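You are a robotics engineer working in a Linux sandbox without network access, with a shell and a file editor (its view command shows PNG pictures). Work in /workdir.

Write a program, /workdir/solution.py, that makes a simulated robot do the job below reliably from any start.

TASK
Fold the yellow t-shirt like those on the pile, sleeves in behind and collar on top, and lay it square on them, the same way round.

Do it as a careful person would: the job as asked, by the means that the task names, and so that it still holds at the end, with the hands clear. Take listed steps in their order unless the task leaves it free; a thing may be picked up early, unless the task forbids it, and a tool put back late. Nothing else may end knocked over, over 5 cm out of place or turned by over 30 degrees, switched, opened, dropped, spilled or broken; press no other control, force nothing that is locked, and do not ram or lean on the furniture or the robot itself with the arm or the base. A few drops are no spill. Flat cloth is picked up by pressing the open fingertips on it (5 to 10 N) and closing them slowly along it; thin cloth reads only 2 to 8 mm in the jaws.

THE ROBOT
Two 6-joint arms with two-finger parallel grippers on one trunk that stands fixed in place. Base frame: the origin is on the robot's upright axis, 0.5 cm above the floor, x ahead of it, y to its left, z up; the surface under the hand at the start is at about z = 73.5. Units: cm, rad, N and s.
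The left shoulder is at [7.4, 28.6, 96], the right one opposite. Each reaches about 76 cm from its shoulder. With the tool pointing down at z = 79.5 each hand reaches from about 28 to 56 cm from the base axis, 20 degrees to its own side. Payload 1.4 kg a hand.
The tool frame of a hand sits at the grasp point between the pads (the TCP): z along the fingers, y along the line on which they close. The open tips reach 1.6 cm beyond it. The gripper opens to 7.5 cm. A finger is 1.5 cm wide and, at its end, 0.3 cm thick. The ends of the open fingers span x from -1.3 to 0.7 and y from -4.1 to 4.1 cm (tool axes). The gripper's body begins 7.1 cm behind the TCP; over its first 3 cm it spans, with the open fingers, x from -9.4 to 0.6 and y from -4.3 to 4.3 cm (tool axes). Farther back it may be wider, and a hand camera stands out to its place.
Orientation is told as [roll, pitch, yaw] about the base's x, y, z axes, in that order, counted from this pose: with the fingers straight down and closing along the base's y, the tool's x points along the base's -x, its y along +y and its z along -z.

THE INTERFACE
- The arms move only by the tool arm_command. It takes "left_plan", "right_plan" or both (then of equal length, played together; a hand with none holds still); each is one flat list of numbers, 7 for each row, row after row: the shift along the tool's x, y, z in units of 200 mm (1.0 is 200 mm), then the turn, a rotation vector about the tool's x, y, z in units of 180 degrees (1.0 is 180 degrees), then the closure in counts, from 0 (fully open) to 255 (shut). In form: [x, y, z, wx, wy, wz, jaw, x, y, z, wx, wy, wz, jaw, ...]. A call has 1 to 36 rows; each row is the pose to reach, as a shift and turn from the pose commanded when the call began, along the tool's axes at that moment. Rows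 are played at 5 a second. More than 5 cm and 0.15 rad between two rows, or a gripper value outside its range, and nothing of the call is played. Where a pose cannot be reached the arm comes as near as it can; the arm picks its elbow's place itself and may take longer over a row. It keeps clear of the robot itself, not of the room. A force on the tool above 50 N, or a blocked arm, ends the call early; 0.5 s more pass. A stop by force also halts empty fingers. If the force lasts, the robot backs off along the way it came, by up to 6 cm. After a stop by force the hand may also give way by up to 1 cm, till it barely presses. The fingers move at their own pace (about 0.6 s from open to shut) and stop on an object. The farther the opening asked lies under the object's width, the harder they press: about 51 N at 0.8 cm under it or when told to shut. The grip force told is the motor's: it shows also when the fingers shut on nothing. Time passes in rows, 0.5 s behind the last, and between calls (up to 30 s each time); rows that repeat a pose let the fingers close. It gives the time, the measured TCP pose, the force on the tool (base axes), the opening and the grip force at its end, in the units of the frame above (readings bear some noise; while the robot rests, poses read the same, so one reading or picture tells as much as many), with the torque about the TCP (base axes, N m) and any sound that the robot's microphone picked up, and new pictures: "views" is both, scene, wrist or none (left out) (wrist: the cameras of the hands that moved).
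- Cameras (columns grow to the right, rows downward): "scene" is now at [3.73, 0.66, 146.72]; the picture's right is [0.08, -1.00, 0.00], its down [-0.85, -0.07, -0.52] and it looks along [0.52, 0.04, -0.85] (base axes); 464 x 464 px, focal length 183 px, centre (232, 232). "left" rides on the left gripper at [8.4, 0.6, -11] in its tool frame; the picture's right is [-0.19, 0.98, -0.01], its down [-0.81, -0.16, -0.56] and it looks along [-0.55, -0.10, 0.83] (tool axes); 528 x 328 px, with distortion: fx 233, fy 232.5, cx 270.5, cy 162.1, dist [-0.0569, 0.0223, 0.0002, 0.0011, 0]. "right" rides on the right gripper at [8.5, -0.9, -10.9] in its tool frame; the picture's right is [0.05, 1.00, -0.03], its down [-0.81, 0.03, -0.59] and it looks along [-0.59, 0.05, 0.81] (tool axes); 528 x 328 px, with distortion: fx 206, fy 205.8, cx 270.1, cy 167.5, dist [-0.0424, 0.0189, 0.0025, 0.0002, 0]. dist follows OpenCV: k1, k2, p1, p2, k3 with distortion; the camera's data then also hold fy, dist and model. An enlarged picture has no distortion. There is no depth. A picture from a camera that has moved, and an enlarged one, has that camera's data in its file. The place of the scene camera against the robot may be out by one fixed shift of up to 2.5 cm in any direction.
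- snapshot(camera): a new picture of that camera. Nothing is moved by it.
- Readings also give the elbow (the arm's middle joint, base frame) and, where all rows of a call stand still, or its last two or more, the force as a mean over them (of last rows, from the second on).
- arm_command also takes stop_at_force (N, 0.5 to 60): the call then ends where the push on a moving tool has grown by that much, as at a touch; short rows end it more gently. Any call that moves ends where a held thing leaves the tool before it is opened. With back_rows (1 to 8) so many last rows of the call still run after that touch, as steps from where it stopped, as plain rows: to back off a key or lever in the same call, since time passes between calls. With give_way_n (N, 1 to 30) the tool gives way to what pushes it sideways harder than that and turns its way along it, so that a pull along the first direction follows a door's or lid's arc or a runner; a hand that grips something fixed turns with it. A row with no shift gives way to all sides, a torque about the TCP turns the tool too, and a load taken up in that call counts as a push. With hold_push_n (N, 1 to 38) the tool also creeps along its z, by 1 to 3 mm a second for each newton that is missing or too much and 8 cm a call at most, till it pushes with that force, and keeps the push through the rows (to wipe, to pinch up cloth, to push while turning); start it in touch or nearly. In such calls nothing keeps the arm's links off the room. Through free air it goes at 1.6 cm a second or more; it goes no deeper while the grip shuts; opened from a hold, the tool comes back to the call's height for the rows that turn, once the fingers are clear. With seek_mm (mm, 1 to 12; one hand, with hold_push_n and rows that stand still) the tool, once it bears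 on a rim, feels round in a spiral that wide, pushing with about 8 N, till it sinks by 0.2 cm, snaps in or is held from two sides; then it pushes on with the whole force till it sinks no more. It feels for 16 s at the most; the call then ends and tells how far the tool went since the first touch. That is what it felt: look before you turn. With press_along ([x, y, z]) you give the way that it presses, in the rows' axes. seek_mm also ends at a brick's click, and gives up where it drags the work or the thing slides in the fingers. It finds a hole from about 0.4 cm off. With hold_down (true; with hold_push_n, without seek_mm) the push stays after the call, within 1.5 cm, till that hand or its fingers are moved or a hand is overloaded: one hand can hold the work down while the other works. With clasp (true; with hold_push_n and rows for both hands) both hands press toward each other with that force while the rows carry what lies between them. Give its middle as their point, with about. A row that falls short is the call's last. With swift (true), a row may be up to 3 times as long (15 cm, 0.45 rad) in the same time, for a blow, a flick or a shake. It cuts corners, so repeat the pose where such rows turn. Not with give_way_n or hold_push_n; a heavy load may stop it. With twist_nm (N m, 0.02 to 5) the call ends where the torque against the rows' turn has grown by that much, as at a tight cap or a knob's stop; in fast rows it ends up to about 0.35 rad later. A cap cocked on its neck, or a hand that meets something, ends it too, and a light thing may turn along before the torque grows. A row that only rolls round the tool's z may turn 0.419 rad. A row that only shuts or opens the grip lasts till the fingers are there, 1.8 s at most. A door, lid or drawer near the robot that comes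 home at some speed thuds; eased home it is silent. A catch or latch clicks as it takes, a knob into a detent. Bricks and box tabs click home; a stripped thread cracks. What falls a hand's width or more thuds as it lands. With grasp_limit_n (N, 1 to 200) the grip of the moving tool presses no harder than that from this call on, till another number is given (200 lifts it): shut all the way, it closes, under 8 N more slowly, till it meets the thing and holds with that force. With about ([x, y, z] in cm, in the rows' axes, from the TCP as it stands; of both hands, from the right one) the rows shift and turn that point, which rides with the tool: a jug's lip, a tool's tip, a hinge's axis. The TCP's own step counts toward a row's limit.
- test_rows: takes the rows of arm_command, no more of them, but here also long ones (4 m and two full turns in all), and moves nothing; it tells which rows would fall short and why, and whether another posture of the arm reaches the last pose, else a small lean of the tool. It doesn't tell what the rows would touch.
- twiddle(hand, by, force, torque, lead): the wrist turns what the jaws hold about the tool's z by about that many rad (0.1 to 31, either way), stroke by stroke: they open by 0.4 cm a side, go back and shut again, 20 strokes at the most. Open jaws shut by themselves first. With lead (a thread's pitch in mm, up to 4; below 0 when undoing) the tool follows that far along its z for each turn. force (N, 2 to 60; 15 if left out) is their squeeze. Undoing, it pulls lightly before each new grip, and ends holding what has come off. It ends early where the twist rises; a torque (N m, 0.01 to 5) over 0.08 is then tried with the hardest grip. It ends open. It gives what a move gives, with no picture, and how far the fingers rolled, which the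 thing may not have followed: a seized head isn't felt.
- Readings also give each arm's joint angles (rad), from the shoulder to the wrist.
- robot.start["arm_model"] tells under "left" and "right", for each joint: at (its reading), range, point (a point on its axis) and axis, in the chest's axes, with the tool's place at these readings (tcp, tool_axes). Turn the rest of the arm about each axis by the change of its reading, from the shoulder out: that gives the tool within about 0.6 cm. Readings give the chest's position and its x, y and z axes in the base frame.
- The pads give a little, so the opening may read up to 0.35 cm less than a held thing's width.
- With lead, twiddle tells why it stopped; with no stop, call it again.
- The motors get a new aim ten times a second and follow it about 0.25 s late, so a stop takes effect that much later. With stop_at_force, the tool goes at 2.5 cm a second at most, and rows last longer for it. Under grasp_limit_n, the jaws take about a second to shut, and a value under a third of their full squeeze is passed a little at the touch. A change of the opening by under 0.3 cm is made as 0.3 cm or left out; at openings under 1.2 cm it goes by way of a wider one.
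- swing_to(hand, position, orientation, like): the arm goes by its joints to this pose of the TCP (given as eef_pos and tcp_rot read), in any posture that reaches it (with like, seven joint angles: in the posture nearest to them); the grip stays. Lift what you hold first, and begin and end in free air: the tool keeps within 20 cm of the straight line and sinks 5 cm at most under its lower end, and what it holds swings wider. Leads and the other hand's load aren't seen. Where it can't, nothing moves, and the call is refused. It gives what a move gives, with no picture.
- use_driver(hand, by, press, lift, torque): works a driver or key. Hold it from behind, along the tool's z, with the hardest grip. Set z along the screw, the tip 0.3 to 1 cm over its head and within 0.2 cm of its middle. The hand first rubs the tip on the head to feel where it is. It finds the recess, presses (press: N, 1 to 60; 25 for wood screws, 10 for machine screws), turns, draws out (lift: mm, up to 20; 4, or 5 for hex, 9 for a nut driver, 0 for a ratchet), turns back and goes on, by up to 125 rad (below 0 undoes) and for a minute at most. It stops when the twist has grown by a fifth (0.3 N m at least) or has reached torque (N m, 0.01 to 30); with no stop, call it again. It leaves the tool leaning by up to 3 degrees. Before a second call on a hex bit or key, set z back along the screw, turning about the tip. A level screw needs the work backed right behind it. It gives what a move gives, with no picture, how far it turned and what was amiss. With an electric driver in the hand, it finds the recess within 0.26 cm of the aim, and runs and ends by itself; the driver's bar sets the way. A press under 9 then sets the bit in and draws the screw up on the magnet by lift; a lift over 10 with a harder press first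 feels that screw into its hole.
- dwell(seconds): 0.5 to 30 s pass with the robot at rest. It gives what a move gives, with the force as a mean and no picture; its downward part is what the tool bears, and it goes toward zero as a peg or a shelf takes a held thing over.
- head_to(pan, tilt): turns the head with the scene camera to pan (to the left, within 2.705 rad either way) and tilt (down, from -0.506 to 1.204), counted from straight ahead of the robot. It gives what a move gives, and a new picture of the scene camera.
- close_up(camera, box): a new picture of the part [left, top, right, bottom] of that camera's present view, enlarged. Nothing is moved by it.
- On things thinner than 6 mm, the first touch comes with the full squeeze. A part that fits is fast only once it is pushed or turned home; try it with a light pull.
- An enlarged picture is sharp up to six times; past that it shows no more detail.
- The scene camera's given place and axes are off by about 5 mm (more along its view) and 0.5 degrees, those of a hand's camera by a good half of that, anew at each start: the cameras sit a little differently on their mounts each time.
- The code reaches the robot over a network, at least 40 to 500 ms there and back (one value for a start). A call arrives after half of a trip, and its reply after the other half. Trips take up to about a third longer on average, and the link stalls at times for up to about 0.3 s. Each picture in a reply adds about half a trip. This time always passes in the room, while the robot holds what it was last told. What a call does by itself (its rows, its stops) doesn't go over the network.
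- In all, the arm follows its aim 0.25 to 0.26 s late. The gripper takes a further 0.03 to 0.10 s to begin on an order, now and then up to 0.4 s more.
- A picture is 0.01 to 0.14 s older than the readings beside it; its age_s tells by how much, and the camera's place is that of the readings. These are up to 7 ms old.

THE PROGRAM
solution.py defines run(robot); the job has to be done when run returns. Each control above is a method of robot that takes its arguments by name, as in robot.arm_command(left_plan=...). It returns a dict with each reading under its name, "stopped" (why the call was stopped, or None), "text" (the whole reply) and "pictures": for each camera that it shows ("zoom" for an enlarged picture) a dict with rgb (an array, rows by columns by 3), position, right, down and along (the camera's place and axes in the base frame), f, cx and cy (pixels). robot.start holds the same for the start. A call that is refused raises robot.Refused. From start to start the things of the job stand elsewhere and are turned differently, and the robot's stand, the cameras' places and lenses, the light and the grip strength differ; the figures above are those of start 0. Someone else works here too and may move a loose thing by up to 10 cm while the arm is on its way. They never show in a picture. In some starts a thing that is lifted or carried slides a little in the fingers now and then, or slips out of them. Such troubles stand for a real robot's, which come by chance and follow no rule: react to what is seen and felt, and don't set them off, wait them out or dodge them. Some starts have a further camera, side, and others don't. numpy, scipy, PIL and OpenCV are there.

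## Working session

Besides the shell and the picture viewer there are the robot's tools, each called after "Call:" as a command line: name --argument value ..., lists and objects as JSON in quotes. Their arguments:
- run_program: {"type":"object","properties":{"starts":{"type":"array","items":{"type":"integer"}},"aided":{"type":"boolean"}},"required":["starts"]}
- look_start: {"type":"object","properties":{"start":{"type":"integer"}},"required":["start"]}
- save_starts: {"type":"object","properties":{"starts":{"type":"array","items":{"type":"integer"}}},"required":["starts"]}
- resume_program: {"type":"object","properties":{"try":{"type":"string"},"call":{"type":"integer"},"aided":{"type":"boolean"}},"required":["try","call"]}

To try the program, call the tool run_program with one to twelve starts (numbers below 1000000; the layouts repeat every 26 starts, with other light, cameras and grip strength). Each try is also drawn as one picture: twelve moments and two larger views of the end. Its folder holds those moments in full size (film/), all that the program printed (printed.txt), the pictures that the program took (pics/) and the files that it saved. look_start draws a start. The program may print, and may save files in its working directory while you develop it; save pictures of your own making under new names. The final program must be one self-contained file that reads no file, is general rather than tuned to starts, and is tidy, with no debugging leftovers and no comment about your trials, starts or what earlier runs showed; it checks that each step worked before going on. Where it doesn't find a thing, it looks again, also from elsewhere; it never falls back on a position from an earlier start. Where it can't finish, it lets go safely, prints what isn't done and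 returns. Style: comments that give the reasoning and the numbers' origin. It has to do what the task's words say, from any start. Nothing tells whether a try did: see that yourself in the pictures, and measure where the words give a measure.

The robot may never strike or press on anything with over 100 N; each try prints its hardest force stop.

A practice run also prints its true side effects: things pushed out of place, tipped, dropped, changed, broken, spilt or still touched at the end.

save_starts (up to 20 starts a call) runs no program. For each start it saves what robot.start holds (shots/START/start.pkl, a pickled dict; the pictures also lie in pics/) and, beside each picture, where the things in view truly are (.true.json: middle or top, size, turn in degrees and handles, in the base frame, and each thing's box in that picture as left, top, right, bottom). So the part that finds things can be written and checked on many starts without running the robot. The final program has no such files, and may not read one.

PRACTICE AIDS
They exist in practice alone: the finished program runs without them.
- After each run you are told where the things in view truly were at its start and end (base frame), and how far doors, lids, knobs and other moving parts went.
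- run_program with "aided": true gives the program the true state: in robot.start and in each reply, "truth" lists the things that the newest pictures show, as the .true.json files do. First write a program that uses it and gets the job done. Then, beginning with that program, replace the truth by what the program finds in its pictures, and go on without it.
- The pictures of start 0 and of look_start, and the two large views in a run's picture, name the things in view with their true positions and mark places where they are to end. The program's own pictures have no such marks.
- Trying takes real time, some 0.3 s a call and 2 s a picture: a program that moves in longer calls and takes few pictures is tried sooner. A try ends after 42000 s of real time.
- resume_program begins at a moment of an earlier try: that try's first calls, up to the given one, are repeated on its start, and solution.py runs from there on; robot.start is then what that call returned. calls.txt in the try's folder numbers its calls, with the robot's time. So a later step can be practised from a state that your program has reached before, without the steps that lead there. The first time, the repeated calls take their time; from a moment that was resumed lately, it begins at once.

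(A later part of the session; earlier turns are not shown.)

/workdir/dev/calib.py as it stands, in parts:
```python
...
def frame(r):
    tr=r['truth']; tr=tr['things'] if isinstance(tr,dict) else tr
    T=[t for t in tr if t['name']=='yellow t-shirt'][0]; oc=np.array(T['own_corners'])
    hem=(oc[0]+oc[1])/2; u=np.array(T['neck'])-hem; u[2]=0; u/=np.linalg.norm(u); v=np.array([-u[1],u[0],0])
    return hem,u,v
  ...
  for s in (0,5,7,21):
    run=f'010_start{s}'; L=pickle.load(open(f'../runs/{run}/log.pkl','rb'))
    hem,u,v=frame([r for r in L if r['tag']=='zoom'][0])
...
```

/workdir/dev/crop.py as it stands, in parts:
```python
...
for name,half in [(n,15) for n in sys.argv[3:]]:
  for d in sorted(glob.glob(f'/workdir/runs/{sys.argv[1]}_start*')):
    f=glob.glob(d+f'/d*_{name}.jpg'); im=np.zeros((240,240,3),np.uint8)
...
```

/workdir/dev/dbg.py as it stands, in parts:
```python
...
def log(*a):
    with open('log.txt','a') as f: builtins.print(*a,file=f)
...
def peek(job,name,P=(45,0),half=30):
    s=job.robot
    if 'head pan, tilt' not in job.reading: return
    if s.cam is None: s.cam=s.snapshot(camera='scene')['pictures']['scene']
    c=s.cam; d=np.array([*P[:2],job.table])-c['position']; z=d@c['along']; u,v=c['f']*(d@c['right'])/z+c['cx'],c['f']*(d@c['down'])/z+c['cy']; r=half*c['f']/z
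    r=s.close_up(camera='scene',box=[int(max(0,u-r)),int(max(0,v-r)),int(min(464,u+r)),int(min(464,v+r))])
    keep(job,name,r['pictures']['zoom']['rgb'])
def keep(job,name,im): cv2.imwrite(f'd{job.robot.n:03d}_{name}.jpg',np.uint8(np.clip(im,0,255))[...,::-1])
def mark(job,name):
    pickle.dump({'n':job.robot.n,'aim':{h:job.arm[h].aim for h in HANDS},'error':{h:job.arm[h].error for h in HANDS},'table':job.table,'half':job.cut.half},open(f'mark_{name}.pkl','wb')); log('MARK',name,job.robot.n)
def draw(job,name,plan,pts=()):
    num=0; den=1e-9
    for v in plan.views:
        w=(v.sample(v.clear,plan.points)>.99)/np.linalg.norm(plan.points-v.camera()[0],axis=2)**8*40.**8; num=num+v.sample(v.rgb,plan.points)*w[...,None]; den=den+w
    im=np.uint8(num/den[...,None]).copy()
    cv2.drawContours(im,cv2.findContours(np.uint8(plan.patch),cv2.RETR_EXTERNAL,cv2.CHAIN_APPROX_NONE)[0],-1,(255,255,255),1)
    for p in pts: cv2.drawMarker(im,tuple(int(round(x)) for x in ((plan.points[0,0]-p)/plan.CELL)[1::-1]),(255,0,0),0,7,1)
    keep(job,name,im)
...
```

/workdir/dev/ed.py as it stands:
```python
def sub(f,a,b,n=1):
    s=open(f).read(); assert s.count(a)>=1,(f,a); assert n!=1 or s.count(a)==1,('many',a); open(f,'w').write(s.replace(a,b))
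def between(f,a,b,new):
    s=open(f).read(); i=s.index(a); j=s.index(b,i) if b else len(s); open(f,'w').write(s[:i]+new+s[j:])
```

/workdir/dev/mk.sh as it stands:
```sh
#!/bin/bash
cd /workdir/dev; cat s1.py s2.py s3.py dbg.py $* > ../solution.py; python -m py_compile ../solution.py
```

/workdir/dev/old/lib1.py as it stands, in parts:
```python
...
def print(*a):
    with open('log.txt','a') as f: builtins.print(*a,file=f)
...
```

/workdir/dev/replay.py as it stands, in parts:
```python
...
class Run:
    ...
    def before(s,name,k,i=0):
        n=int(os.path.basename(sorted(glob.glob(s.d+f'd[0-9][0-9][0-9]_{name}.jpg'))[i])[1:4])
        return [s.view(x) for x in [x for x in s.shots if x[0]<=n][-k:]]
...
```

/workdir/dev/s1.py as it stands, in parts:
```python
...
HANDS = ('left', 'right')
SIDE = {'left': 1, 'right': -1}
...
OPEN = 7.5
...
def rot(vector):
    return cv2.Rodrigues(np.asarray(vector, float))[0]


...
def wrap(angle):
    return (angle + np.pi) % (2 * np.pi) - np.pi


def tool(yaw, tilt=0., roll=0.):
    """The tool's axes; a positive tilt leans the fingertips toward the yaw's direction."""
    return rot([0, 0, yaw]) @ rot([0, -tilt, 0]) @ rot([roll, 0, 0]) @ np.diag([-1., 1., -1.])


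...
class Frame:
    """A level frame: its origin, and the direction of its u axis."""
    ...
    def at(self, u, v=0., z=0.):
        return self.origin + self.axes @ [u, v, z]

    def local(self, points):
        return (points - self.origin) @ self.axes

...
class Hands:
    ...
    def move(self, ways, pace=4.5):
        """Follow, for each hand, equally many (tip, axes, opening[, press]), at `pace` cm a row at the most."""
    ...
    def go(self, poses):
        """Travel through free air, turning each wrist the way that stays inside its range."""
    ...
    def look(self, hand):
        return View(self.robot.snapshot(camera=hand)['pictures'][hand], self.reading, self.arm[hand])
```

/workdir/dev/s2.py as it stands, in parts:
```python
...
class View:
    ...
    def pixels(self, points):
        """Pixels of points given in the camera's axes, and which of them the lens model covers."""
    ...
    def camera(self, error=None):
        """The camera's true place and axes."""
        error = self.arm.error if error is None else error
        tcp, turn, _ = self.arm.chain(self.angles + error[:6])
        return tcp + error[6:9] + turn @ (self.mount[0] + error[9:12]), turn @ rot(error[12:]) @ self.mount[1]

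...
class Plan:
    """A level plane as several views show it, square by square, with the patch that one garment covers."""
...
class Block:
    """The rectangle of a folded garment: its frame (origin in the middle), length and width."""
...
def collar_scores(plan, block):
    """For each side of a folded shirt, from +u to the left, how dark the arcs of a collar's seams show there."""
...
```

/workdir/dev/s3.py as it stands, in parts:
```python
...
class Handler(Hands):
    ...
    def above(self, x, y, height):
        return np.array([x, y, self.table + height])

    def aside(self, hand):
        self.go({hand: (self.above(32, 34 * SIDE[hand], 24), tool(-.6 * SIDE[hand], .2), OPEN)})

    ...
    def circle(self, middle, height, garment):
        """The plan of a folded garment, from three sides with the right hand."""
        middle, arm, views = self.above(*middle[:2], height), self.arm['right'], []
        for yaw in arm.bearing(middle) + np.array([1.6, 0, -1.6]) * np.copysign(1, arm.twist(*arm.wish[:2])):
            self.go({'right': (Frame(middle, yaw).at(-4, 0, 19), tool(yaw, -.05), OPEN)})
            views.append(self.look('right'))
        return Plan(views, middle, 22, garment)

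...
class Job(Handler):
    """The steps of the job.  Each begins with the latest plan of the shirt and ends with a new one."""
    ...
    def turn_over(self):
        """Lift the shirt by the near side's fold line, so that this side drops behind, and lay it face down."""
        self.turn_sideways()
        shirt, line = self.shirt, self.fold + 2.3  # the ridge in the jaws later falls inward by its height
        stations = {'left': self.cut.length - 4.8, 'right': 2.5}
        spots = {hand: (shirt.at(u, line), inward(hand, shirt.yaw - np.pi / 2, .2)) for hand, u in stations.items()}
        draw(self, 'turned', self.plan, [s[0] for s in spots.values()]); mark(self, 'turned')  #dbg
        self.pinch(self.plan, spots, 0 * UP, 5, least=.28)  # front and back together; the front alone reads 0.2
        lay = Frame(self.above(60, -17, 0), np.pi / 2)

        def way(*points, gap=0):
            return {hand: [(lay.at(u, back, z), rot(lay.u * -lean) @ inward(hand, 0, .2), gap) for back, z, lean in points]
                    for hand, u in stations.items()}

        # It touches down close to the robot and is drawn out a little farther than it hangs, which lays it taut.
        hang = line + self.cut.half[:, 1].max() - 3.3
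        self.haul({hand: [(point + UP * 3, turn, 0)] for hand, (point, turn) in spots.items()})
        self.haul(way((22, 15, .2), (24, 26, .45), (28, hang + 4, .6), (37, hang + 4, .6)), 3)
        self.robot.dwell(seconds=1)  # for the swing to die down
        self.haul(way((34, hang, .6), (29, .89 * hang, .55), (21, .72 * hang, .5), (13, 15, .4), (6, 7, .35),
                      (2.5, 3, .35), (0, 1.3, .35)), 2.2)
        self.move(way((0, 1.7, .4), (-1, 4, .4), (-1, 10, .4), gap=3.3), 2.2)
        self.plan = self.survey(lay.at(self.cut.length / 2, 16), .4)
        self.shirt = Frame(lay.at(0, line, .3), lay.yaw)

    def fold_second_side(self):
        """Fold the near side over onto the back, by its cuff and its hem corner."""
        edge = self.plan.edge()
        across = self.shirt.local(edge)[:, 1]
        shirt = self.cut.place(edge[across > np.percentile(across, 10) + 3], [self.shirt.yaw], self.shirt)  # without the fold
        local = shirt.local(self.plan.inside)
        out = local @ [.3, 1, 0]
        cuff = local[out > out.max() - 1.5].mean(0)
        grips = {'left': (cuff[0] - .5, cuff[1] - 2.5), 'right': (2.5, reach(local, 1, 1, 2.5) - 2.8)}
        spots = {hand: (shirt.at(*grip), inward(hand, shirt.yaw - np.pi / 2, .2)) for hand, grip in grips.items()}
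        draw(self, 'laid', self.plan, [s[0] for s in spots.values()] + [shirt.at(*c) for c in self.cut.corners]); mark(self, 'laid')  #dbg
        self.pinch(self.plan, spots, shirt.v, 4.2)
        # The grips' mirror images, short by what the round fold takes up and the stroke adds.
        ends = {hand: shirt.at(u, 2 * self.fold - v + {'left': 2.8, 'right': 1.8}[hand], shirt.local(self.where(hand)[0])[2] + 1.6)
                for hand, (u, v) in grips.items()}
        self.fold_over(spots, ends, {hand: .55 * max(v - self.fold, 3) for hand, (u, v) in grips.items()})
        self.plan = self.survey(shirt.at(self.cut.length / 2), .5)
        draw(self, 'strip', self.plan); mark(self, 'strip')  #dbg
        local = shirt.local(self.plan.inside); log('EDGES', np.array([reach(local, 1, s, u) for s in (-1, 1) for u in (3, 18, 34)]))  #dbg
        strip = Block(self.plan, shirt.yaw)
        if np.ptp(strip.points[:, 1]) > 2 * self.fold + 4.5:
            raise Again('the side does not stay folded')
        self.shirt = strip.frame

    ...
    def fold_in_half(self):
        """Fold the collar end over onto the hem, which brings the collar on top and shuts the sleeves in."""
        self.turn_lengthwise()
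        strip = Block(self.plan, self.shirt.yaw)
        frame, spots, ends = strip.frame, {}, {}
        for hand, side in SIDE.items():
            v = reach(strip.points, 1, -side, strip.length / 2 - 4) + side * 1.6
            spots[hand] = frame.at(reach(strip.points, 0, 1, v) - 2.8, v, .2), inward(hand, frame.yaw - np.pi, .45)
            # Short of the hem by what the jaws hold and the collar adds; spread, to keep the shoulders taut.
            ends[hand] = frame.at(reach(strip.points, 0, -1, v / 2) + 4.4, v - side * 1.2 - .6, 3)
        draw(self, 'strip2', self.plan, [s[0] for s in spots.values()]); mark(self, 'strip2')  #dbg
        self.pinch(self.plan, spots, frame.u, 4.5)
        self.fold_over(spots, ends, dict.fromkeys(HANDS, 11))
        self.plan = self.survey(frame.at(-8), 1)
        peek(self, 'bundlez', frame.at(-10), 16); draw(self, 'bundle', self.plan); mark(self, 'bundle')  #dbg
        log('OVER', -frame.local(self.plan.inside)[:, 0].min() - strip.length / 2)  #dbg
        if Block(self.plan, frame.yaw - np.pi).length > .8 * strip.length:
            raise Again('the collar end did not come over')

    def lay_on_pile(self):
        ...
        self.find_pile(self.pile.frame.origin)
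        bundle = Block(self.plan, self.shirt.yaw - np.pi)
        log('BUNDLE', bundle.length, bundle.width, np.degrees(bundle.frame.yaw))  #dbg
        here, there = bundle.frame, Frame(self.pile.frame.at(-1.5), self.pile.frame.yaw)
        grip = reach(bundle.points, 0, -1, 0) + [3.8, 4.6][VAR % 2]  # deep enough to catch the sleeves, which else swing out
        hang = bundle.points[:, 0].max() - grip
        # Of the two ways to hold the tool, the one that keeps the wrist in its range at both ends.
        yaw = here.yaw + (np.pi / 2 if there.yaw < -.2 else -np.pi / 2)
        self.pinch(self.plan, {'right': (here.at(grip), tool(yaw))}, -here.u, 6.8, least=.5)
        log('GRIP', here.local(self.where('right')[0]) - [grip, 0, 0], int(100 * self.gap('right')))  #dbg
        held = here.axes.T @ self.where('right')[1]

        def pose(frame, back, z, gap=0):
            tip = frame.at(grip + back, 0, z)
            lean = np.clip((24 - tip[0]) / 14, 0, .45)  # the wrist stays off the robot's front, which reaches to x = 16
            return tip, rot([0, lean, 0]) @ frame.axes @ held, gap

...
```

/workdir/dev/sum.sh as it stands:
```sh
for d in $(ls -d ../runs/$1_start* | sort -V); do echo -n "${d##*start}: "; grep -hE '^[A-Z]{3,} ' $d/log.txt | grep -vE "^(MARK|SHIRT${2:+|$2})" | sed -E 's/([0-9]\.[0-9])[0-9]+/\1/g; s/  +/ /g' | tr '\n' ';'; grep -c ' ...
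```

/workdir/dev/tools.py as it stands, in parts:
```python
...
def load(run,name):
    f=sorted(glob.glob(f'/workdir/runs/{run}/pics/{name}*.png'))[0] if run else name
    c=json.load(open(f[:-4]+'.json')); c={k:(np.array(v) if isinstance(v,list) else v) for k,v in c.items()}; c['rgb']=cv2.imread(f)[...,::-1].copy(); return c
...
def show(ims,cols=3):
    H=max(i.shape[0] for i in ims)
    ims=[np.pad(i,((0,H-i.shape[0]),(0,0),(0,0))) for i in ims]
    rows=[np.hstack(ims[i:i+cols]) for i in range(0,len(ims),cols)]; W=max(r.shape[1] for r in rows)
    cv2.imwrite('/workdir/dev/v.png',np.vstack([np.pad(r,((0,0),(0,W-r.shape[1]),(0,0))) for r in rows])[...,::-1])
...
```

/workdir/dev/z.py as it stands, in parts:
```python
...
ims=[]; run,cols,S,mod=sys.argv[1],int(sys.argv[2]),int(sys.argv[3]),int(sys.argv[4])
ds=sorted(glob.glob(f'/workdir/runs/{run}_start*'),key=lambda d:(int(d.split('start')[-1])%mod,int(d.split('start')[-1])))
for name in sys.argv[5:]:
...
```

```bash
cd /workdir/dev; python - <<'E'
from ed import *
sub('dbg.py',"def mark(job,name):\n","""def side(job,name,P):
    job.go({'left':(job.above(max(P[0],36),-2,7),tool(-1.57,.6),OPEN)}); v=job.look('left'); c,A=v.camera(); q=(np.array([*P[:2],job.table+4])-c)@A; (x,y),_=v.pixels(q); r=15*v.lens[0,0]/q[2]
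    keep(job,name,job.robot.close_up(camera='left',box=[int(x-r),int(max(0,y-r*.55)),int(x+r),int(y+r*.55)])['pictures']['zoom']['rgb']); job.aside('left')
def mark(job,name):
    t=[r['truth'] for r in job.robot.rec if r.get('truth')]
    if t: pickle.dump(t[-1],open(f'truth_{name}.pkl','wb'))
""")
sub('s3.py',"dict.fromkeys(HANDS, 11)","dict.fromkeys(HANDS, 8)")
sub('s3.py',"-here.u, 6.8, least=.5)","-here.u, 6.8, least=.3)")
sub('s3.py',"""        shirt, line = self.shirt, self.fold + 2.3  # the ridge in the jaws later falls inward by its height
        stations = {'left': self.cut.length - 4.8, 'right': 2.5}
        spots = {hand: (shirt.at(u, line), inward""","""        shirt, line = self.shirt, self.fold + 1.9  # the ridge in the jaws later falls inward by its height
        stations = {'left': self.cut.length - 4.8, 'right': 2.5}
        spots = {hand: (shirt.at(u, line - .4 * SIDE[hand]), inward""")
sub('s3.py',"{'left': 2.8, 'right': 1.8}","{'left': 3.8, 'right': 1.8}")
sub('s3.py',"v / 2) + 4.4,","v / 2) + 3.9,")
E
cat > x2.py <<'E'

_cr=Job.check_result
def check_result(self):
    try: _cr(self)
    except Failed as e: print(e)
    g=self.pile.frame
    self.go({'right': (self.above(30, -60, 28), tool(-.5, .2), OPEN)})
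    peek(self,'placedz',g.origin,17); side(self,'side',g.origin)
    # pat it flat
    for u in (-6,-1,4):
        R=tool(g.yaw if g.yaw<.6 else g.yaw-np.pi)
        R=rot([0,np.clip((24-g.at(u)[0])/14,0,.45),0])@R
        self.go({'right':(g.at(u,0,8),R,5)})
        self.move({'right':[(g.at(u,0,1),R,5),(g.at(u,0,1),R,5,3),(g.at(u,0,1),R,6.2,3),(g.at(u,0,1),R,7.5,3),(g.at(u,0,8),R,7.5)]},1.5)
    plan=self.circle(g.origin,4.5,'shirt'); mark(self,'patted'); draw(self,'patted',plan)
    self.go({'right': (self.above(30, -60, 28), tool(-.5, .2), OPEN)})
    peek(self,'pattedz',g.origin,17); side(self,'side2',g.origin)
Job.check_result=check_result
E
cat > tr.py <<'E'
from replay import *
import sys
np.set_printoptions(precision=1,formatter={'float':lambda x:f'{x:.1f}'})
def get(d,name):
    t=pickle.load(open(d+f'/truth_{name}.pkl','rb')); t=t if isinstance(t,list) else t['things']
    return {x['name'].replace('folded ','').split()[0]:x for x in t}
for name in sys.argv[2:]:
  print(name); rows=[]
  for d in sorted(glob.glob(f'/workdir/runs/{sys.argv[1]}_start*'),key=lambda d:int(d.split('start')[-1])):
    try: T=get(d,name); y=T['yellow']
    except Exception: continue
    r=Run(d.split('/')[-1]); P=np.array(y['own_corners']+[y['neck'],y['centre']])
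    if name in('placed','patted'):
        n=len(glob.glob(d+'/d*_pile.jpg')); plan=Plan(r.before('pile',3,n-1),np.r_[T['teal']['centre'][:2],r.table+3],22,'pile')
        b=min((Block(plan,a) for a in(0,.8)),key=lambda b:np.ptp(b.points[:,:2],axis=0).prod()); F=Block(plan,wrap(b.frame.yaw+collar_scores(plan,b).argmax()*np.pi/2)).frame
        F=Frame([*T['teal']['centre'][:2],T['teal']['centre'][2]+1],F.yaw)
    else:
        plan=Plan(r.before(name,4,-1),np.r_[y['centre'][:2],r.table+1],36); F=Block(plan,{'bundle':0,'strip':np.pi/2,'strip2':np.pi,'laid':np.pi/2}[name]).frame; F=Frame(F.at(0,0,-1),F.yaw)
    L=F.local(P); row=np.r_[L[:4,:2].ravel(),L[4],L[5],y['top_z']-F.origin[2]]; rows.append(row)
    print(d.split('start')[-1].rjust(3),'hem',row[:4],'slv',row[4:8],'neck',row[8:11],'c',row[11:14],'top',row[14:])
  for f in (np.median,np.std): row=f(rows,axis=0); print(f.__name__[:3],'hem',row[:4],'slv',row[4:8],'neck',row[8:11],'c',row[11:14],'top',row[14:])
E
./mk.sh x2.py; python tr.py 021 bundle | tail -3
```

```text
 16 hem [8.3 5.1 8.1 -4.6] slv [-2.2 2.8 0.8 -3.8] neck [6.9 -2.0 2.2] c [-1.3 -0.2 1.8] top [6.2]
med hem [7.8 4.4 7.6 -3.9] slv [-1.0 3.3 2.5 -3.6] neck [6.9 -1.3 2.2] c [-1.0 0.2 2.1] top [5.2]
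std hem [1.8 1.1 1.9 0.8] slv [2.7 3.0 1.6 0.9] neck [1.9 1.4 1.5] c [0.7 0.6 0.3] top [0.8]
```

Call:
run_program --starts '[0,1,2,3,5,6,9,11,14,15,26,35]' --aided true

```text
start 0: the program ran to its end; ended at 311 s after 194 calls; force stops 0; side effects: none; picture: runs/022_start0/film.png
truly, at the start (base frame, cm): yellow t-shirt middle [49.4, -4.1, 73.7], its own corners (two of the hem, then the upper outer ends) [[29.2, 11.4, 73.6], [28.6, -18.7, 73.7], [59.1, -27.3, 73.8], [60.0, 18.7, 73.8]], the middle of its top edge [67.4, -4.4, 73.6], 100% lying open; folded teal t-shirt middle [29.6, -41.2, 76.4]; folded pink t-shirt middle [29.0, -40.7, 74.4]
truly, at the end (base frame, cm): yellow t-shirt middle [28.7, -41.2, 78.4], its own corners (two of the hem, then the upper outer ends) [[40.0, -34.6, 77.3], [39.7, -43.7, 78.8], [30.4, -38.0, 77.9], [29.7, -47.0, 78.8]], the middle of its top edge [36.4, -44.5, 78.9], 29% lying open; folded teal t-shirt middle [29.6, -41.1, 76.3]; folded pink t-shirt middle [29.0, -40.7, 74.4]; table bell middle [50.6, -66.4, 78.4], turned 57.0 degrees
EXC Failed('the pile and its collar are not to be made out')

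start 1: the program ran to its end; ended at 266 s after 157 calls; force stops 0; side effects: none; picture: runs/022_start1/film.png
truly, at the start (base frame, cm): yellow t-shirt middle [45.6, -3.5, 73.3], its own corners (two of the hem, then the upper outer ends) [[27.1, 13.9, 73.3], [23.5, -16.0, 73.3], [52.9, -27.6, 73.4], [58.4, 18.1, 73.4]], the middle of its top edge [63.5, -5.7, 73.3], 100% lying open; folded teal t-shirt middle [36.0, -47.8, 76.0]; folded pink t-shirt middle [35.7, -47.0, 74.0]
truly, at the end (base frame, cm): yellow t-shirt middle [53.8, -2.3, 74.4], its own corners (two of the hem, then the upper outer ends) [[64.1, 2.5, 74.0], [62.7, -7.7, 74.3], [51.7, 1.6, 73.7], [56.0, -6.9, 75.1]], the middle of its top edge [63.1, -2.5, 73.9], 29% lying open; folded teal t-shirt middle [36.0, -47.8, 76.0]; folded pink t-shirt middle [35.7, -47.0, 74.0]; soap flakes packet middle [82.8, 19.6, 84.1], turned -109.0 degrees
EXC Failed('fold in half: a move ended early: stopped in row 1 (left hand): the arm was blocked (hand on the other arm); the commanded pose is now the measured one')

start 2: the program ran to its end; ended at 287 s after 187 calls; force stops 0; side effects: none; picture: runs/022_start2/film.png
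truly, at the start (base frame, cm): yellow t-shirt middle [47.0, -2.8, 74.0], its own corners (two of the hem, then the upper outer ends) [[29.4, 15.5, 73.9], [24.3, -14.2, 74.0], [53.1, -27.2, 74.0], [60.8, 18.2, 74.0]], the middle of its top edge [64.8, -5.8, 73.9], 100% lying open; folded teal t-shirt middle [36.2, -37.6, 76.7]; folded pink t-shirt middle [36.0, -36.8, 74.7]
truly, at the end (base frame, cm): yellow t-shirt middle [34.9, -38.7, 78.5], its own corners (two of the hem, then the upper outer ends) [[50.5, -36.6, 77.1], [40.1, -47.3, 78.6], [39.1, -36.9, 78.0], [33.6, -44.4, 79.8]], the middle of its top edge [40.3, -44.6, 78.8], 30% lying open; folded teal t-shirt middle [36.1, -37.7, 76.4]; folded pink t-shirt middle [35.9, -36.8, 74.6]

start 3: the program ran to its end; ended at 257 s after 187 calls; force stops 0; side effects: none; picture: runs/022_start3/film.png
truly, at the start (base frame, cm): yellow t-shirt middle [46.9, 0.1, 74.3], its own corners (two of the hem, then the upper outer ends) [[25.7, 14.1, 74.2], [27.3, -16.0, 74.3], [58.2, -22.3, 74.4], [55.8, 23.6, 74.4]], the middle of its top edge [64.9, 1.1, 74.2], 100% lying open; table bell middle [30.4, 43.4, 79.0], turned 31.0 degrees; folded teal t-shirt middle [33.7, -35.5, 77.0]; folded pink t-shirt middle [33.0, -36.0, 75.0]
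truly, at the end (base frame, cm): yellow t-shirt middle [34.3, -37.1, 78.4], its own corners (two of the hem, then the upper outer ends) [[32.2, -26.6, 78.9], [37.3, -29.1, 79.1], [32.2, -34.7, 78.8], [39.7, -37.6, 78.9]], the middle of its top edge [38.0, -29.8, 79.1], 24% lying open; folded teal t-shirt middle [33.7, -35.5, 76.5]; folded pink t-shirt middle [33.0, -36.0, 74.9]; table bell middle [30.4, 43.4, 79.0], turned 31.0 degrees

start 5: the program ran to its end; ended at 330 s after 187 calls; force stops 0; side effects: none; picture: runs/022_start5/film.png
truly, at the start (base frame, cm): yellow t-shirt middle [43.2, 2.6, 74.0], its own corners (two of the hem, then the upper outer ends) [[24.4, 19.8, 74.0], [21.2, -10.1, 74.0], [50.7, -21.4, 74.1], [55.7, 24.4, 74.1]], the middle of its top edge [61.1, 0.6, 74.0], 100% lying open; folded teal t-shirt middle [33.1, -34.7, 76.7]; folded pink t-shirt middle [32.5, -34.2, 74.7]; table bell middle [32.7, 43.9, 78.7], turned -160.0 degrees
truly, at the end (base frame, cm): yellow t-shirt middle [33.5, -36.0, 78.1], its own corners (two of the hem, then the upper outer ends) [[44.3, -32.3, 77.1], [43.8, -36.6, 78.8], [32.4, -32.9, 77.7], [34.9, -42.0, 79.0]], the middle of its top edge [41.0, -37.5, 78.8], 27% lying open; folded teal t-shirt middle [33.0, -34.8, 76.3]; folded pink t-shirt middle [32.5, -34.2, 74.6]; table bell middle [32.7, 43.9, 78.7], turned -160.0 degrees; tin pail middle [60.4, -60.2, 81.3], turned -78.0 degrees

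start 6: the program ran to its end; ended at 259 s after 187 calls; force stops 0; side effects: none; picture: runs/022_start6/film.png
truly, at the start (base frame, cm): yellow t-shirt middle [40.0, 2.7, 75.0], its own corners (two of the hem, then the upper outer ends) [[17.9, 15.2, 75.0], [21.5, -14.7, 75.0], [52.8, -19.0, 75.1], [47.3, 26.7, 75.1]], the middle of its top edge [57.9, 4.8, 74.9], 100% lying open; folded teal t-shirt middle [33.0, -38.6, 77.7]; folded pink t-shirt middle [32.4, -38.1, 75.7]
truly, at the end (base frame, cm): yellow t-shirt middle [31.9, -38.9, 79.1], its own corners (two of the hem, then the upper outer ends) [[40.2, -34.4, 79.9], [41.5, -40.7, 79.5], [33.5, -33.8, 78.8], [34.1, -43.4, 79.1]], the middle of its top edge [39.6, -39.3, 80.0], 23% lying open; folded teal t-shirt middle [33.0, -38.7, 77.2]; folded pink t-shirt middle [32.4, -38.1, 75.6]; bluing bottle middle [43.7, -66.0, 81.8], turned 72.0 degrees; canning jar middle [62.7, -57.1, 81.1], turned -168.0 degrees; starch packet middle [68.4, 51.8, 83.8], turned -70.0 degrees

start 9: the program ran to its end; ended at 321 s after 188 calls; force stops 0; side effects: none; picture: runs/022_start9/film.png
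truly, at the start (base frame, cm): yellow t-shirt middle [45.2, 1.1, 73.8], its own corners (two of the hem, then the upper outer ends) [[31.0, 22.2, 73.8], [20.8, -6.1, 73.8], [46.9, -24.0, 73.9], [62.5, 19.3, 73.9]], the middle of its top edge [62.2, -5.0, 73.8], 100% lying open; folded teal t-shirt middle [27.6, -31.0, 76.5]; folded pink t-shirt middle [26.9, -30.6, 74.6]
truly, at the end (base frame, cm): yellow t-shirt middle [26.7, -32.2, 79.0], its own corners (two of the hem, then the upper outer ends) [[36.4, -23.1, 77.9], [36.4, -34.0, 79.1], [24.4, -28.9, 79.0], [28.9, -33.1, 78.8]], the middle of its top edge [35.6, -34.8, 79.3], 26% lying open; folded teal t-shirt middle [27.6, -31.0, 76.4]; folded pink t-shirt middle [26.9, -30.5, 74.5]; table bell middle [27.0, -59.7, 78.5], turned -37.0 degrees
EXC Failed('the pile and its collar are not to be made out')

start 11: the program ran to its end; ended at 291 s after 187 calls; force stops 0; side effects: none; picture: runs/022_start11/film.png
truly, at the start (base frame, cm): yellow t-shirt middle [44.3, 5.1, 74.2], its own corners (two of the hem, then the upper outer ends) [[21.2, 15.7, 74.2], [27.3, -13.8, 74.3], [58.9, -15.4, 74.3], [49.6, 29.7, 74.3]], the middle of its top edge [62.0, 8.7, 74.2], 100% lying open; folded teal t-shirt middle [34.4, -43.3, 76.9]; folded pink t-shirt middle [34.0, -42.5, 75.0]; detergent jug middle [50.8, 54.3, 86.0], turned -97.0 degrees
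truly, at the end (base frame, cm): yellow t-shirt middle [32.5, -43.2, 78.5], its own corners (two of the hem, then the upper outer ends) [[43.6, -44.5, 78.9], [39.3, -48.4, 78.7], [35.1, -40.2, 77.9], [32.7, -48.9, 78.7]], the middle of its top edge [39.7, -47.6, 79.5], 25% lying open; folded teal t-shirt middle [34.3, -43.3, 76.5]; folded pink t-shirt middle [34.0, -42.5, 74.8]; detergent jug middle [50.8, 54.3, 86.0], turned -97.0 degrees

start 14: the program ran to its end; ended at 291 s after 187 calls; force stops 0; side effects: none; picture: runs/022_start14/film.png
truly, at the start (base frame, cm): yellow t-shirt middle [43.0, -7.6, 74.1], its own corners (two of the hem, then the upper outer ends) [[23.9, 9.1, 74.0], [21.4, -20.9, 74.1], [51.2, -31.3, 74.1], [55.0, 14.5, 74.1]], the middle of its top edge [61.0, -9.1, 74.0], 100% lying open; folded teal t-shirt middle [31.4, -48.7, 76.7]; folded pink t-shirt middle [30.6, -48.5, 74.8]; detergent jug middle [43.7, 39.9, 85.8], turned 159.0 degrees
truly, at the end (base frame, cm): yellow t-shirt middle [31.0, -49.8, 78.3], its own corners (two of the hem, then the upper outer ends) [[38.7, -43.8, 78.6], [39.8, -49.9, 78.5], [32.1, -44.4, 77.9], [35.1, -54.1, 78.7]], the middle of its top edge [39.0, -46.9, 78.0], 25% lying open; detergent jug middle [43.7, 39.9, 85.8], turned 159.0 degrees; folded teal t-shirt middle [31.4, -48.9, 76.3]; folded pink t-shirt middle [30.6, -48.5, 74.7]; table bell middle [64.2, -51.3, 78.7], turned 75.0 degrees

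start 15: the program ran to its end; ended at 355 s after 201 calls; force stops 0; side effects: none; picture: runs/022_start15/film.png
truly, at the start (base frame, cm): yellow t-shirt middle [48.7, -4.6, 74.1], its own corners (two of the hem, then the upper outer ends) [[25.8, 6.3, 74.1], [31.5, -23.3, 74.1], [63.1, -25.2, 74.2], [54.2, 20.0, 74.2]], the middle of its top edge [66.4, -1.1, 74.0], 100% lying open; folded teal t-shirt middle [37.0, -36.8, 76.8]; folded pink t-shirt middle [36.4, -36.2, 74.8]
truly, at the end (base frame, cm): yellow t-shirt middle [33.8, -36.5, 78.5], its own corners (two of the hem, then the upper outer ends) [[41.9, -36.2, 78.4], [40.4, -40.8, 77.9], [37.8, -33.7, 78.2], [36.3, -41.9, 79.5]], the middle of its top edge [43.6, -37.8, 77.9], 27% lying open; folded teal t-shirt middle [36.9, -36.9, 76.6]; folded pink t-shirt middle [36.4, -36.2, 74.8]; table bell middle [67.9, -45.3, 78.8], turned 81.0 degrees

start 26: the program ran to its end; ended at 232 s after 175 calls; force stops 0; side effects: none; picture: runs/022_start26/film.png
truly, at the start (base frame, cm): yellow t-shirt middle [49.4, -4.1, 73.7], its own corners (two of the hem, then the upper outer ends) [[29.2, 11.4, 73.6], [28.6, -18.7, 73.7], [59.1, -27.3, 73.8], [60.0, 18.7, 73.8]], the middle of its top edge [67.4, -4.4, 73.6], 100% lying open; folded teal t-shirt middle [29.6, -41.2, 76.4]; folded pink t-shirt middle [29.0, -40.7, 74.4]
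truly, at the end (base frame, cm): yellow t-shirt middle [30.2, -40.8, 78.6], its own corners (two of the hem, then the upper outer ends) [[40.4, -34.9, 77.2], [38.5, -48.0, 77.9], [34.4, -40.2, 79.0], [37.3, -30.0, 73.6]], the middle of its top edge [37.8, -44.5, 79.4], 29% lying open; folded teal t-shirt middle [29.6, -41.2, 76.3]; folded pink t-shirt middle [29.0, -40.7, 74.4]; soap flakes packet middle [83.7, 17.7, 84.5], turned -134.0 degrees
EXC Failed('the shirt is not to be seen')

start 35: the program ran to its end; ended at 234 s after 158 calls; force stops 0; side effects: apple tee is still touched; picture: runs/022_start35/film.png
truly, at the start (base frame, cm): yellow t-shirt middle [45.2, 1.1, 73.8], its own corners (two of the hem, then the upper outer ends) [[31.0, 22.2, 73.8], [20.8, -6.1, 73.8], [46.9, -24.0, 73.9], [62.5, 19.3, 73.9]], the middle of its top edge [62.2, -5.0, 73.8], 100% lying open; folded teal t-shirt middle [27.6, -31.0, 76.5]; folded pink t-shirt middle [26.9, -30.6, 74.6]
truly, at the end (base frame, cm): yellow t-shirt middle [27.2, -32.1, 78.9], its own corners (two of the hem, then the upper outer ends) [[36.9, -27.7, 78.5], [37.9, -38.9, 78.0], [28.9, -26.4, 78.5], [28.5, -37.2, 78.6]], the middle of its top edge [36.1, -33.8, 78.4], 25% lying open; folded teal t-shirt middle [27.5, -31.0, 76.4]; folded pink t-shirt middle [26.9, -30.5, 74.5]; table bell middle [27.0, -59.7, 78.5], turned -37.0 degrees
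EXC Again("a move ended early: stopped in row 1 (right hand): the arm was blocked (hand on the robot's body); the commanded pose is now the measured one")
```

```bash
cd /workdir/dev; ./sum.sh 022 'PILE|EDGES' | cut -c1-330; for s in 0 9 26 35 1; do echo "== $s"; grep -B2 -m1 'stopped in' ../runs/022_start$s/log.txt | cut -c1-330; done
```

```text
0: OVER 2.7;BUNDLE 18.7 16.0 -6.5;GRIP [-0.9 -0. 0.1] 48;AGAIN lay_on_pile a move ended early: stopped in row 3 (right hand): the arm was blocked (arm near the robot's body); the commanded pose is now the measured one;0
1: AGAIN fold_in_half the cloth slipped out of the fingers;AGAIN fold_in_half a move ended early: stopped in row 1 (left hand): the arm was blocked (hand on the other arm); the commanded pose is now the measured one;AGAIN fold_in_half a move ended early: stopped in row 1 (left hand): the arm was blocked (hand on the other arm); 
2: OVER 2.7;BUNDLE 18.1 17.7 2.1;GRIP [-1.9 -0.3 -0.9] 54;PLACED 19.0 17.3 [ 1.3 -0.1] 2.8;0
3: OVER 0.8;BUNDLE 17.9 17.7 2.4;GRIP [-1.4 -0.3 -0.2] 70;PLACED 17.2 16.2 [-0.1 -1.5] -7.0;0
5: OVER -0.6;BUNDLE 16.8 17.3 3.8;GRIP [-1.7 -0.1 0. ] 67;PLACED 17.4 16.2 [ 2.1 -0.4] -0.3;0
6: OVER 0.4;BUNDLE 18.2 18.0 0.6;GRIP [-1.3 -0.2 -0.2] 53;PLACED 17.9 15.0 [0.4 0.1] 8.1;0
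9: OVER 2.6;BUNDLE 17.6 18.6 -0.3;GRIP [-1.6 -0.3 -0.6] 75;AGAIN lay_on_pile a move ended early: stopped in row 3 (right hand): the arm was blocked (arm near the robot's body); the commanded pose is now the measured one;0
11: OVER 1.7;BUNDLE 18.7 18.0 2.5;GRIP [-1.8 -0.3 -0.2] 70;PLACED 17.6 15.6 [-0.2 -0.4] -3.8;0
14: OVER 2.0;BUNDLE 16.9 17.9 2.9;GRIP [-1.4 -0.2 -0.7] 64;PLACED 17.5 15.4 [ 0.5 -0.6] 1.0;0
15: RETRY {'right': 0};RETRY {'right': 0};OVER 3.7;BUNDLE 19.8 17.7 8.1;GRIP [-1. -0.1 -0.5] 64;PLACED 18.7 17.0 [-2.1 0.9] -0.8;0
26: OVER 5.0;BUNDLE 18.4 15.4 -4.3;GRIP [-1. -0.1 0.2] 42;AGAIN lay_on_pile a move ended early: stopped in row 3 (right hand): the arm was blocked (arm near the robot's body); the commanded pose is now the measured one;0
35: OVER 1.1;BUNDLE 17.4 18.2 1.7;GRIP [-1.5 -0.3 -0.6] 66;AGAIN lay_on_pile a move ended early: stopped in row 6 (right hand): the arm was blocked (arm near the robot's body); the commanded pose is now the measured one;2
== 0
  change 3.2175
154 lay/haul [1027s t=250.7]  |r [ 20.6 -41.8   5.2] lean18 lev-17 F[-0.3 -0.6  1.8] o0.43 
156 lay_on_pile/lay [1053s t=252.4] stopped in row 3 (right hand): the arm was blocked (arm near the robot's body); the commanded pose is now the measured one |r [ 19.1 -41.7   5.1] lean23 lev-21 F[ 1.1 -1.  -0.1] o4.96 ['stops so far: 1', "stopped in row 3 (right hand): the arm was blocked (arm near the robot's body); the comma
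== 9
  change 4.2075
154 lay/haul [1073s t=263.5]  |r [ 21.5 -32.7   5.2] lean13 lev-13 F[-0.4  1.2  0.8] o0.72 
156 lay_on_pile/lay [1106s t=265.5] stopped in row 3 (right hand): the arm was blocked (arm near the robot's body); the commanded pose is now the measured one |r [ 19.6 -32.8   5.1] lean20 lev-19 F[ 1.5 -0.7  0. ] o4.99 ['stops so far: 1', "stopped in row 3 (right hand): the arm was blocked (arm near the robot's body); the comma
== 26
  change 2.8575
154 lay/haul [961s t=208.4]  |r [ 21.3 -41.5   5.3] lean14 lev-14 F[0.4 0.  1.2] o0.4 
156 lay_on_pile/lay [980s t=209.6] stopped in row 3 (right hand): the arm was blocked (arm near the robot's body); the commanded pose is now the measured one |r [ 19.7 -41.4   5. ] lean20 lev-19 F[ 0.6 -1.3  0.1] o5.03 ['stops so far: 1', "stopped in row 3 (right hand): the arm was blocked (arm near the robot's body); the comman
== 35
  change 5.1075
154 lay/haul [1072s t=230.3]  |r [ 22.2 -32.8   5.4] lean11 lev-11 F[-0.9 -0.3  1.9] o0.63 
156 lay_on_pile/lay [1102s t=232.3] stopped in row 6 (right hand): the arm was blocked (arm near the robot's body); the commanded pose is now the measured one |r [ 18.9 -33.1   7.7] lean23 lev-22 F[0.4 0.6 1.4] o4.98 ['stops so far: 1', "stopped in row 6 (right hand): the arm was blocked (arm near the robot's body); the commande
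== 1
137 survey/go [857s t=238.7]  |l [42.  11.2 22.1] lean5 lev-0 F[ 3.8 -0.9  1.5] o7.5 |r [ 42.1 -14.8  22.1] lean5 lev0 F[3.8 0.8 0.5] o7.5 
140 set_down/go [861s t=241.6]  |l [43.8  6.4 19.2] lean8 lev2 F[-1.3  3.4 -0.9] o7.5 |r [47.  -9.4 18.8] lean7 lev-0 F[-3.9 -3.5 -1.4] o7.46 ['left hand out of reach, approached as far as the arm can: row 3 (row 3: the arm would meet the other arm; short by 1.7 cm and 0.07 rad)', 'right hand out of reach, approached as far as t
141 set_down/go [862s t=242.6] stopped in row 1 (left hand): the arm was blocked (hand on the other arm); the commanded pose is now the measured one |l [43.8  6.5 19.2] lean8 lev2 F[ 0.7 -0.3  0.8] o7.5 |r [46.9 -9.5 18.8] lean7 lev-0 F[-0.1 -0.8 -0.9] o7.5 ['left hand out of reach, approached as far as the arm can: row 1 (row 1
```

```bash
cd /workdir/dev; python tr.py 022 strip | tail -2;  python tr.py 022 strip2 | tail -2; python tr.py 022 bundle placed; python tr.py 022 patted | tail -2
```

```text
med hem [-19.0 -4.1 -17.9 4.1] slv [9.5 -2.9 11.2 5.8] neck [19.1 1.7 0.8] c [1.5 0.8 1.3] top [3.6]
std hem [0.6 0.9 0.5 1.5] slv [0.7 0.9 0.6 1.1] neck [0.5 1.0 0.3] c [0.5 1.0 0.3] top [0.4]
med hem [-18.7 -4.6 -17.8 3.2] slv [9.1 -3.6 10.9 4.9] neck [18.9 0.4 0.8] c [1.4 -0.3 1.3] top [3.5]
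std hem [1.3 1.5 0.9 1.0] slv [1.6 0.9 1.3 0.7] neck [1.5 0.6 0.3] c [1.3 0.5 0.3] top [0.4]
bundle
  0 hem [10.6 3.6 9.1 -2.4] slv [1.3 4.1 3.0 -5.2] neck [9.9 -1.7 1.3] c [0.6 -0.4 1.4] top [3.7]
  2 hem [7.3 5.0 5.1 -3.1] slv [-2.0 5.9 0.0 -2.9] neck [6.8 1.7 1.5] c [-2.3 1.2 2.2] top [5.2]
  3 hem [8.0 3.9 7.1 -4.0] slv [1.0 3.0 1.2 -5.0] neck [8.2 -0.7 1.5] c [-0.8 -0.1 2.0] top [4.6]
  5 hem [7.6 3.8 6.4 -3.4] slv [-3.5 2.3 1.1 -5.5] neck [3.4 -0.4 3.5] c [-1.9 -0.1 2.2] top [5.9]
  6 hem [8.1 5.4 8.8 -4.3] slv [0.8 4.3 3.0 -3.8] neck [9.4 -0.2 1.4] c [0.1 0.7 2.1] top [4.7]
  9 hem [7.8 6.4 7.0 -3.7] slv [-2.8 3.5 1.2 -0.8] neck [7.9 -0.4 0.8] c [-1.1 0.4 1.8] top [5.3]
 11 hem [6.7 4.9 6.0 -3.1] slv [-2.3 4.1 0.8 -4.3] neck [7.5 0.1 1.8] c [-1.9 0.6 2.2] top [5.7]
 14 hem [8.4 6.4 7.1 -5.0] slv [2.1 6.1 2.5 -3.5] neck [3.9 2.2 2.9] c [-0.5 1.2 1.8] top [6.3]
 15 hem [7.3 3.0 5.1 -4.5] slv [1.9 4.5 2.5 -3.8] neck [8.6 1.7 1.1] c [-0.6 0.8 2.1] top [5.3]
 26 hem [9.5 1.6 5.8 -2.3] slv [4.5 3.9 2.9 -5.6] neck [10.0 0.4 0.1] c [0.6 -0.4 1.4] top [4.4]
 35 hem [7.8 5.2 6.8 -3.6] slv [0.1 6.5 1.6 -4.1] neck [5.6 0.7 3.2] c [-0.8 0.9 1.6] top [6.4]
med hem [7.8 4.9 6.8 -3.6] slv [0.8 4.1 1.6 -4.1] neck [7.9 0.1 1.5] c [-0.8 0.6 2.0] top [5.3]
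std hem [1.0 1.4 1.2 0.8] slv [2.4 1.2 1.0 1.3] neck [2.2 1.1 1.0] c [0.9 0.6 0.3] top [0.8]
placed
  2 hem [12.0 8.3 8.5 -5.8] slv [2.4 2.4 1.6 -6.2] neck [7.7 -2.9 1.8] c [-0.1 -1.0 1.6] top [4.7]
  3 hem [9.0 3.3 7.4 -2.5] slv [0.7 1.5 -1.0 -6.3] neck [6.8 -3.6 1.6] c [-1.4 -1.1 1.5] top [4.4]
  5 hem [11.6 1.9 11.0 -2.7] slv [-0.3 2.0 1.5 -7.2] neck [8.8 -3.1 1.5] c [0.6 -1.0 1.2] top [4.2]
  6 hem [8.1 3.8 9.5 -2.2] slv [0.7 4.2 1.7 -4.9] neck [7.9 -1.1 1.9] c [-0.6 -0.4 1.6] top [4.8]
 11 hem [9.4 3.0 7.1 -2.5] slv [-0.4 3.0 1.0 -5.5] neck [7.4 -1.8 3.0] c [-1.4 -0.6 1.5] top [4.7]
 14 hem [9.3 2.1 7.5 -4.8] slv [2.7 3.6 1.5 -6.2] neck [8.6 -1.3 0.9] c [-0.4 -0.7 1.5] top [4.9]
 15 hem [5.1 1.3 4.1 -3.2] slv [0.8 3.3 0.0 -4.6] neck [6.7 0.2 0.3] c [-2.8 0.3 1.4] top [3.8]
med hem [9.3 3.0 7.5 -2.7] slv [0.7 3.0 1.5 -6.2] neck [7.7 -1.8 1.6] c [-0.6 -0.7 1.5] top [4.7]
std hem [2.1 2.2 2.0 1.3] slv [1.1 0.9 0.9 0.8] neck [0.8 1.2 0.8] c [1.0 0.5 0.1] top [0.4]
med hem [8.8 2.9 7.2 -2.5] slv [0.5 3.1 1.1 -6.3] neck [6.8 -1.6 1.5] c [-1.1 -0.7 0.9] top [3.4]
std hem [2.2 2.2 1.9 1.5] slv [1.1 1.1 0.8 0.9] neck [0.5 1.3 0.6] c [1.0 0.5 0.1] top [0.5]
```

```bash
cd /workdir/dev; python - <<E
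from replay import *
ims=[]
for s in (2,3,5,11,14):
    for k in ('bundlez','placedz','pattedz','side','side2'):
        f=glob.glob(f'/workdir/runs/022_start{s}/d*_{k}.jpg')[0]; im=cv2.imread(f)[...,::-1]
        if 'side' not in k: h=im.shape[0]; im=im[int(.05*h):int(.85*h),int(.12*h):int(.92*h)]
        im=cv2.resize(im,(200 if 'side' not in k else 360,200),interpolation=cv2.INTER_AREA); cv2.putText(im,str(s),(3,14),0,.5,(255,0,0),1); ims.append(im)
show(ims,5)
E
```

```text
(no output)
```

View /workdir/dev/v.png

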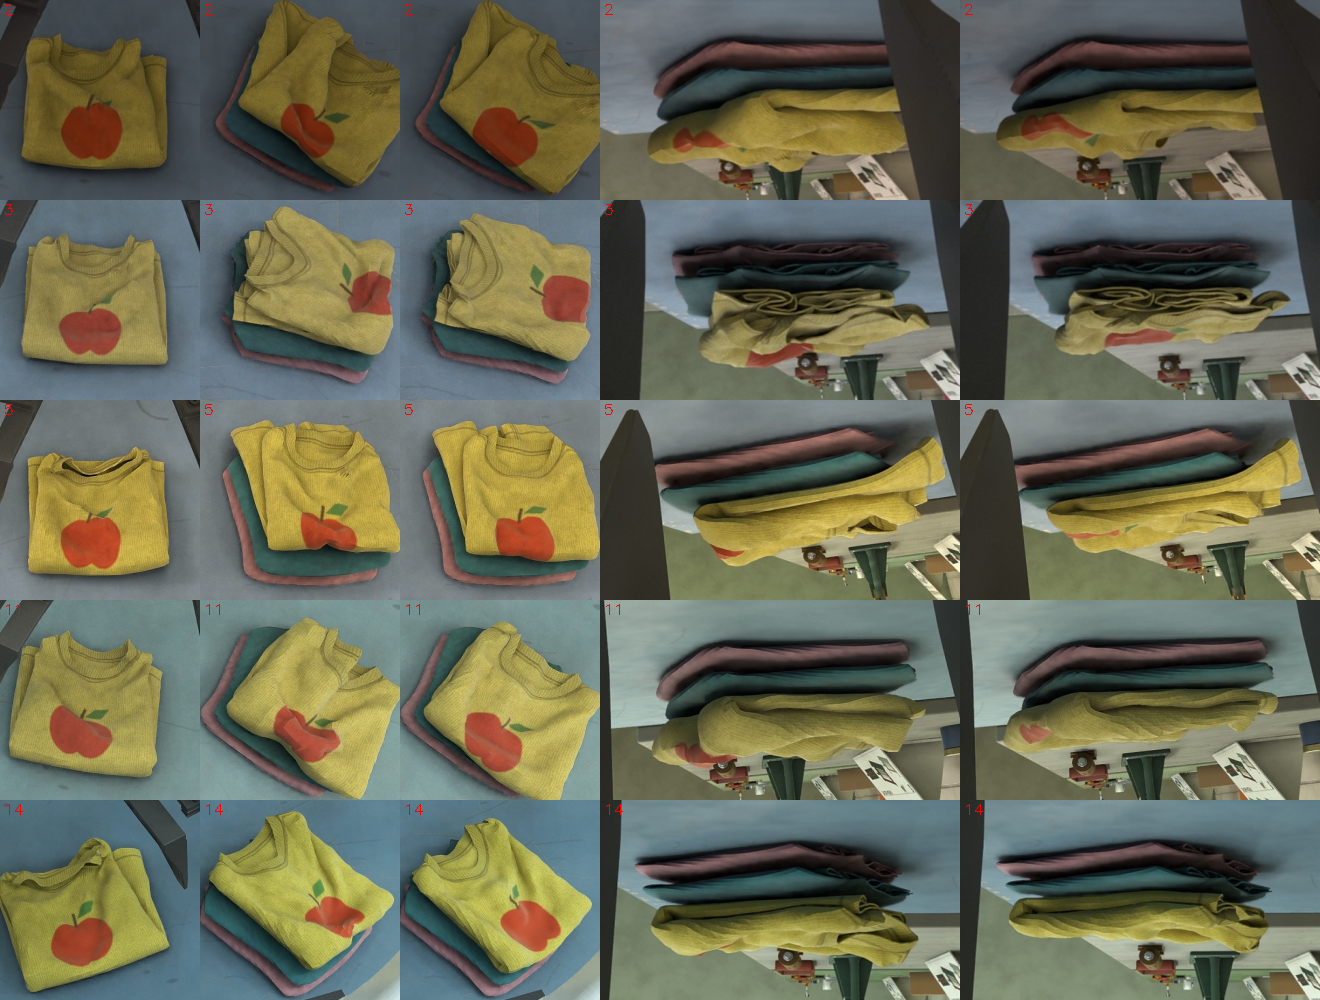

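```bash
cd /workdir/dev; python - <<'E'
from replay import *
for run in ('020','021','022'):
  o=[]
  for d in sorted(glob.glob(f'/workdir/runs/{run}_start*'),key=lambda d:int(d.split('start')[-1])):
    rec=pickle.load(open(d+'/log.pkl','rb'))
    p=[r for r in rec if r['tag']=='fold_in_half/pinch' and r['left_opening']<2 and r['right_opening']<2]
    e=[r for r in rec if r['tag']=='fold_over/haul' and r['n']>p[-1]['n']][0]
    o.append(f"{d.split('start')[-1]}:"+' '.join(f"{r[h+'_opening']*100:.0f}" for r in (p[-1],e) for h in HANDS))
  print(run,' | '.join(o))
ims=[]
for s in (3,5,14,1):
    im=cv2.imread(glob.glob(f'/workdir/runs/022_start{s}/d*_strip2.jpg')[0])[250:400,165:315,::-1]; ims.append(cv2.resize(im,(200,200)))
    for k in ('over_left','over_right'):
        f=glob.glob(f'/workdir/runs/022_start{s}/d1[2-9]*_{k}.jpg')[0]; im=cv2.imread(f)[:260,120:420,::-1]
        im=cv2.resize(im,(230,200),interpolation=cv2.INTER_AREA); cv2.putText(im,str(s),(3,14),0,.5,(255,0,0),1); ims.append(im)
show(ims,6)
E
```

```text
020 26:29 16 29 16 | 27:36 38 34 34 | 28:32 22 32 22 | 29:42 53 42 42 | 34:37 53 35 48 | 35:49 26 43 23 | 41:43 36 29 32 | 42:47 43 25 40 | 48:45 18 27 18 | 50:50 45 24 38
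021 0:24 69 22 63 | 1:44 19 27 19 | 2:25 43 25 43 | 3:24 49 24 45 | 4:43 45 40 42 | 5:22 27 22 27 | 6:28 53 28 34 | 7:48 28 32 28 | 11:41 41 41 37 | 14:39 39 37 32 | 15:52 32 28 28 | 16:32 21 28 21
022 0:22 20 22 20 | 1:27 10 27 7 | 2:54 36 50 36 | 3:21 45 17 38 | 5:46 27 28 27 | 6:17 45 17 45 | 9:30 21 29 21 | 11:22 26 22 26 | 14:46 51 28 30 | 15:40 16 28 16 | 26:26 18 26 18 | 35:40 26 40 23Traceback (most recent call last):
  File "<stdin>", line 14, in <module>
IndexError: list index out of range
```

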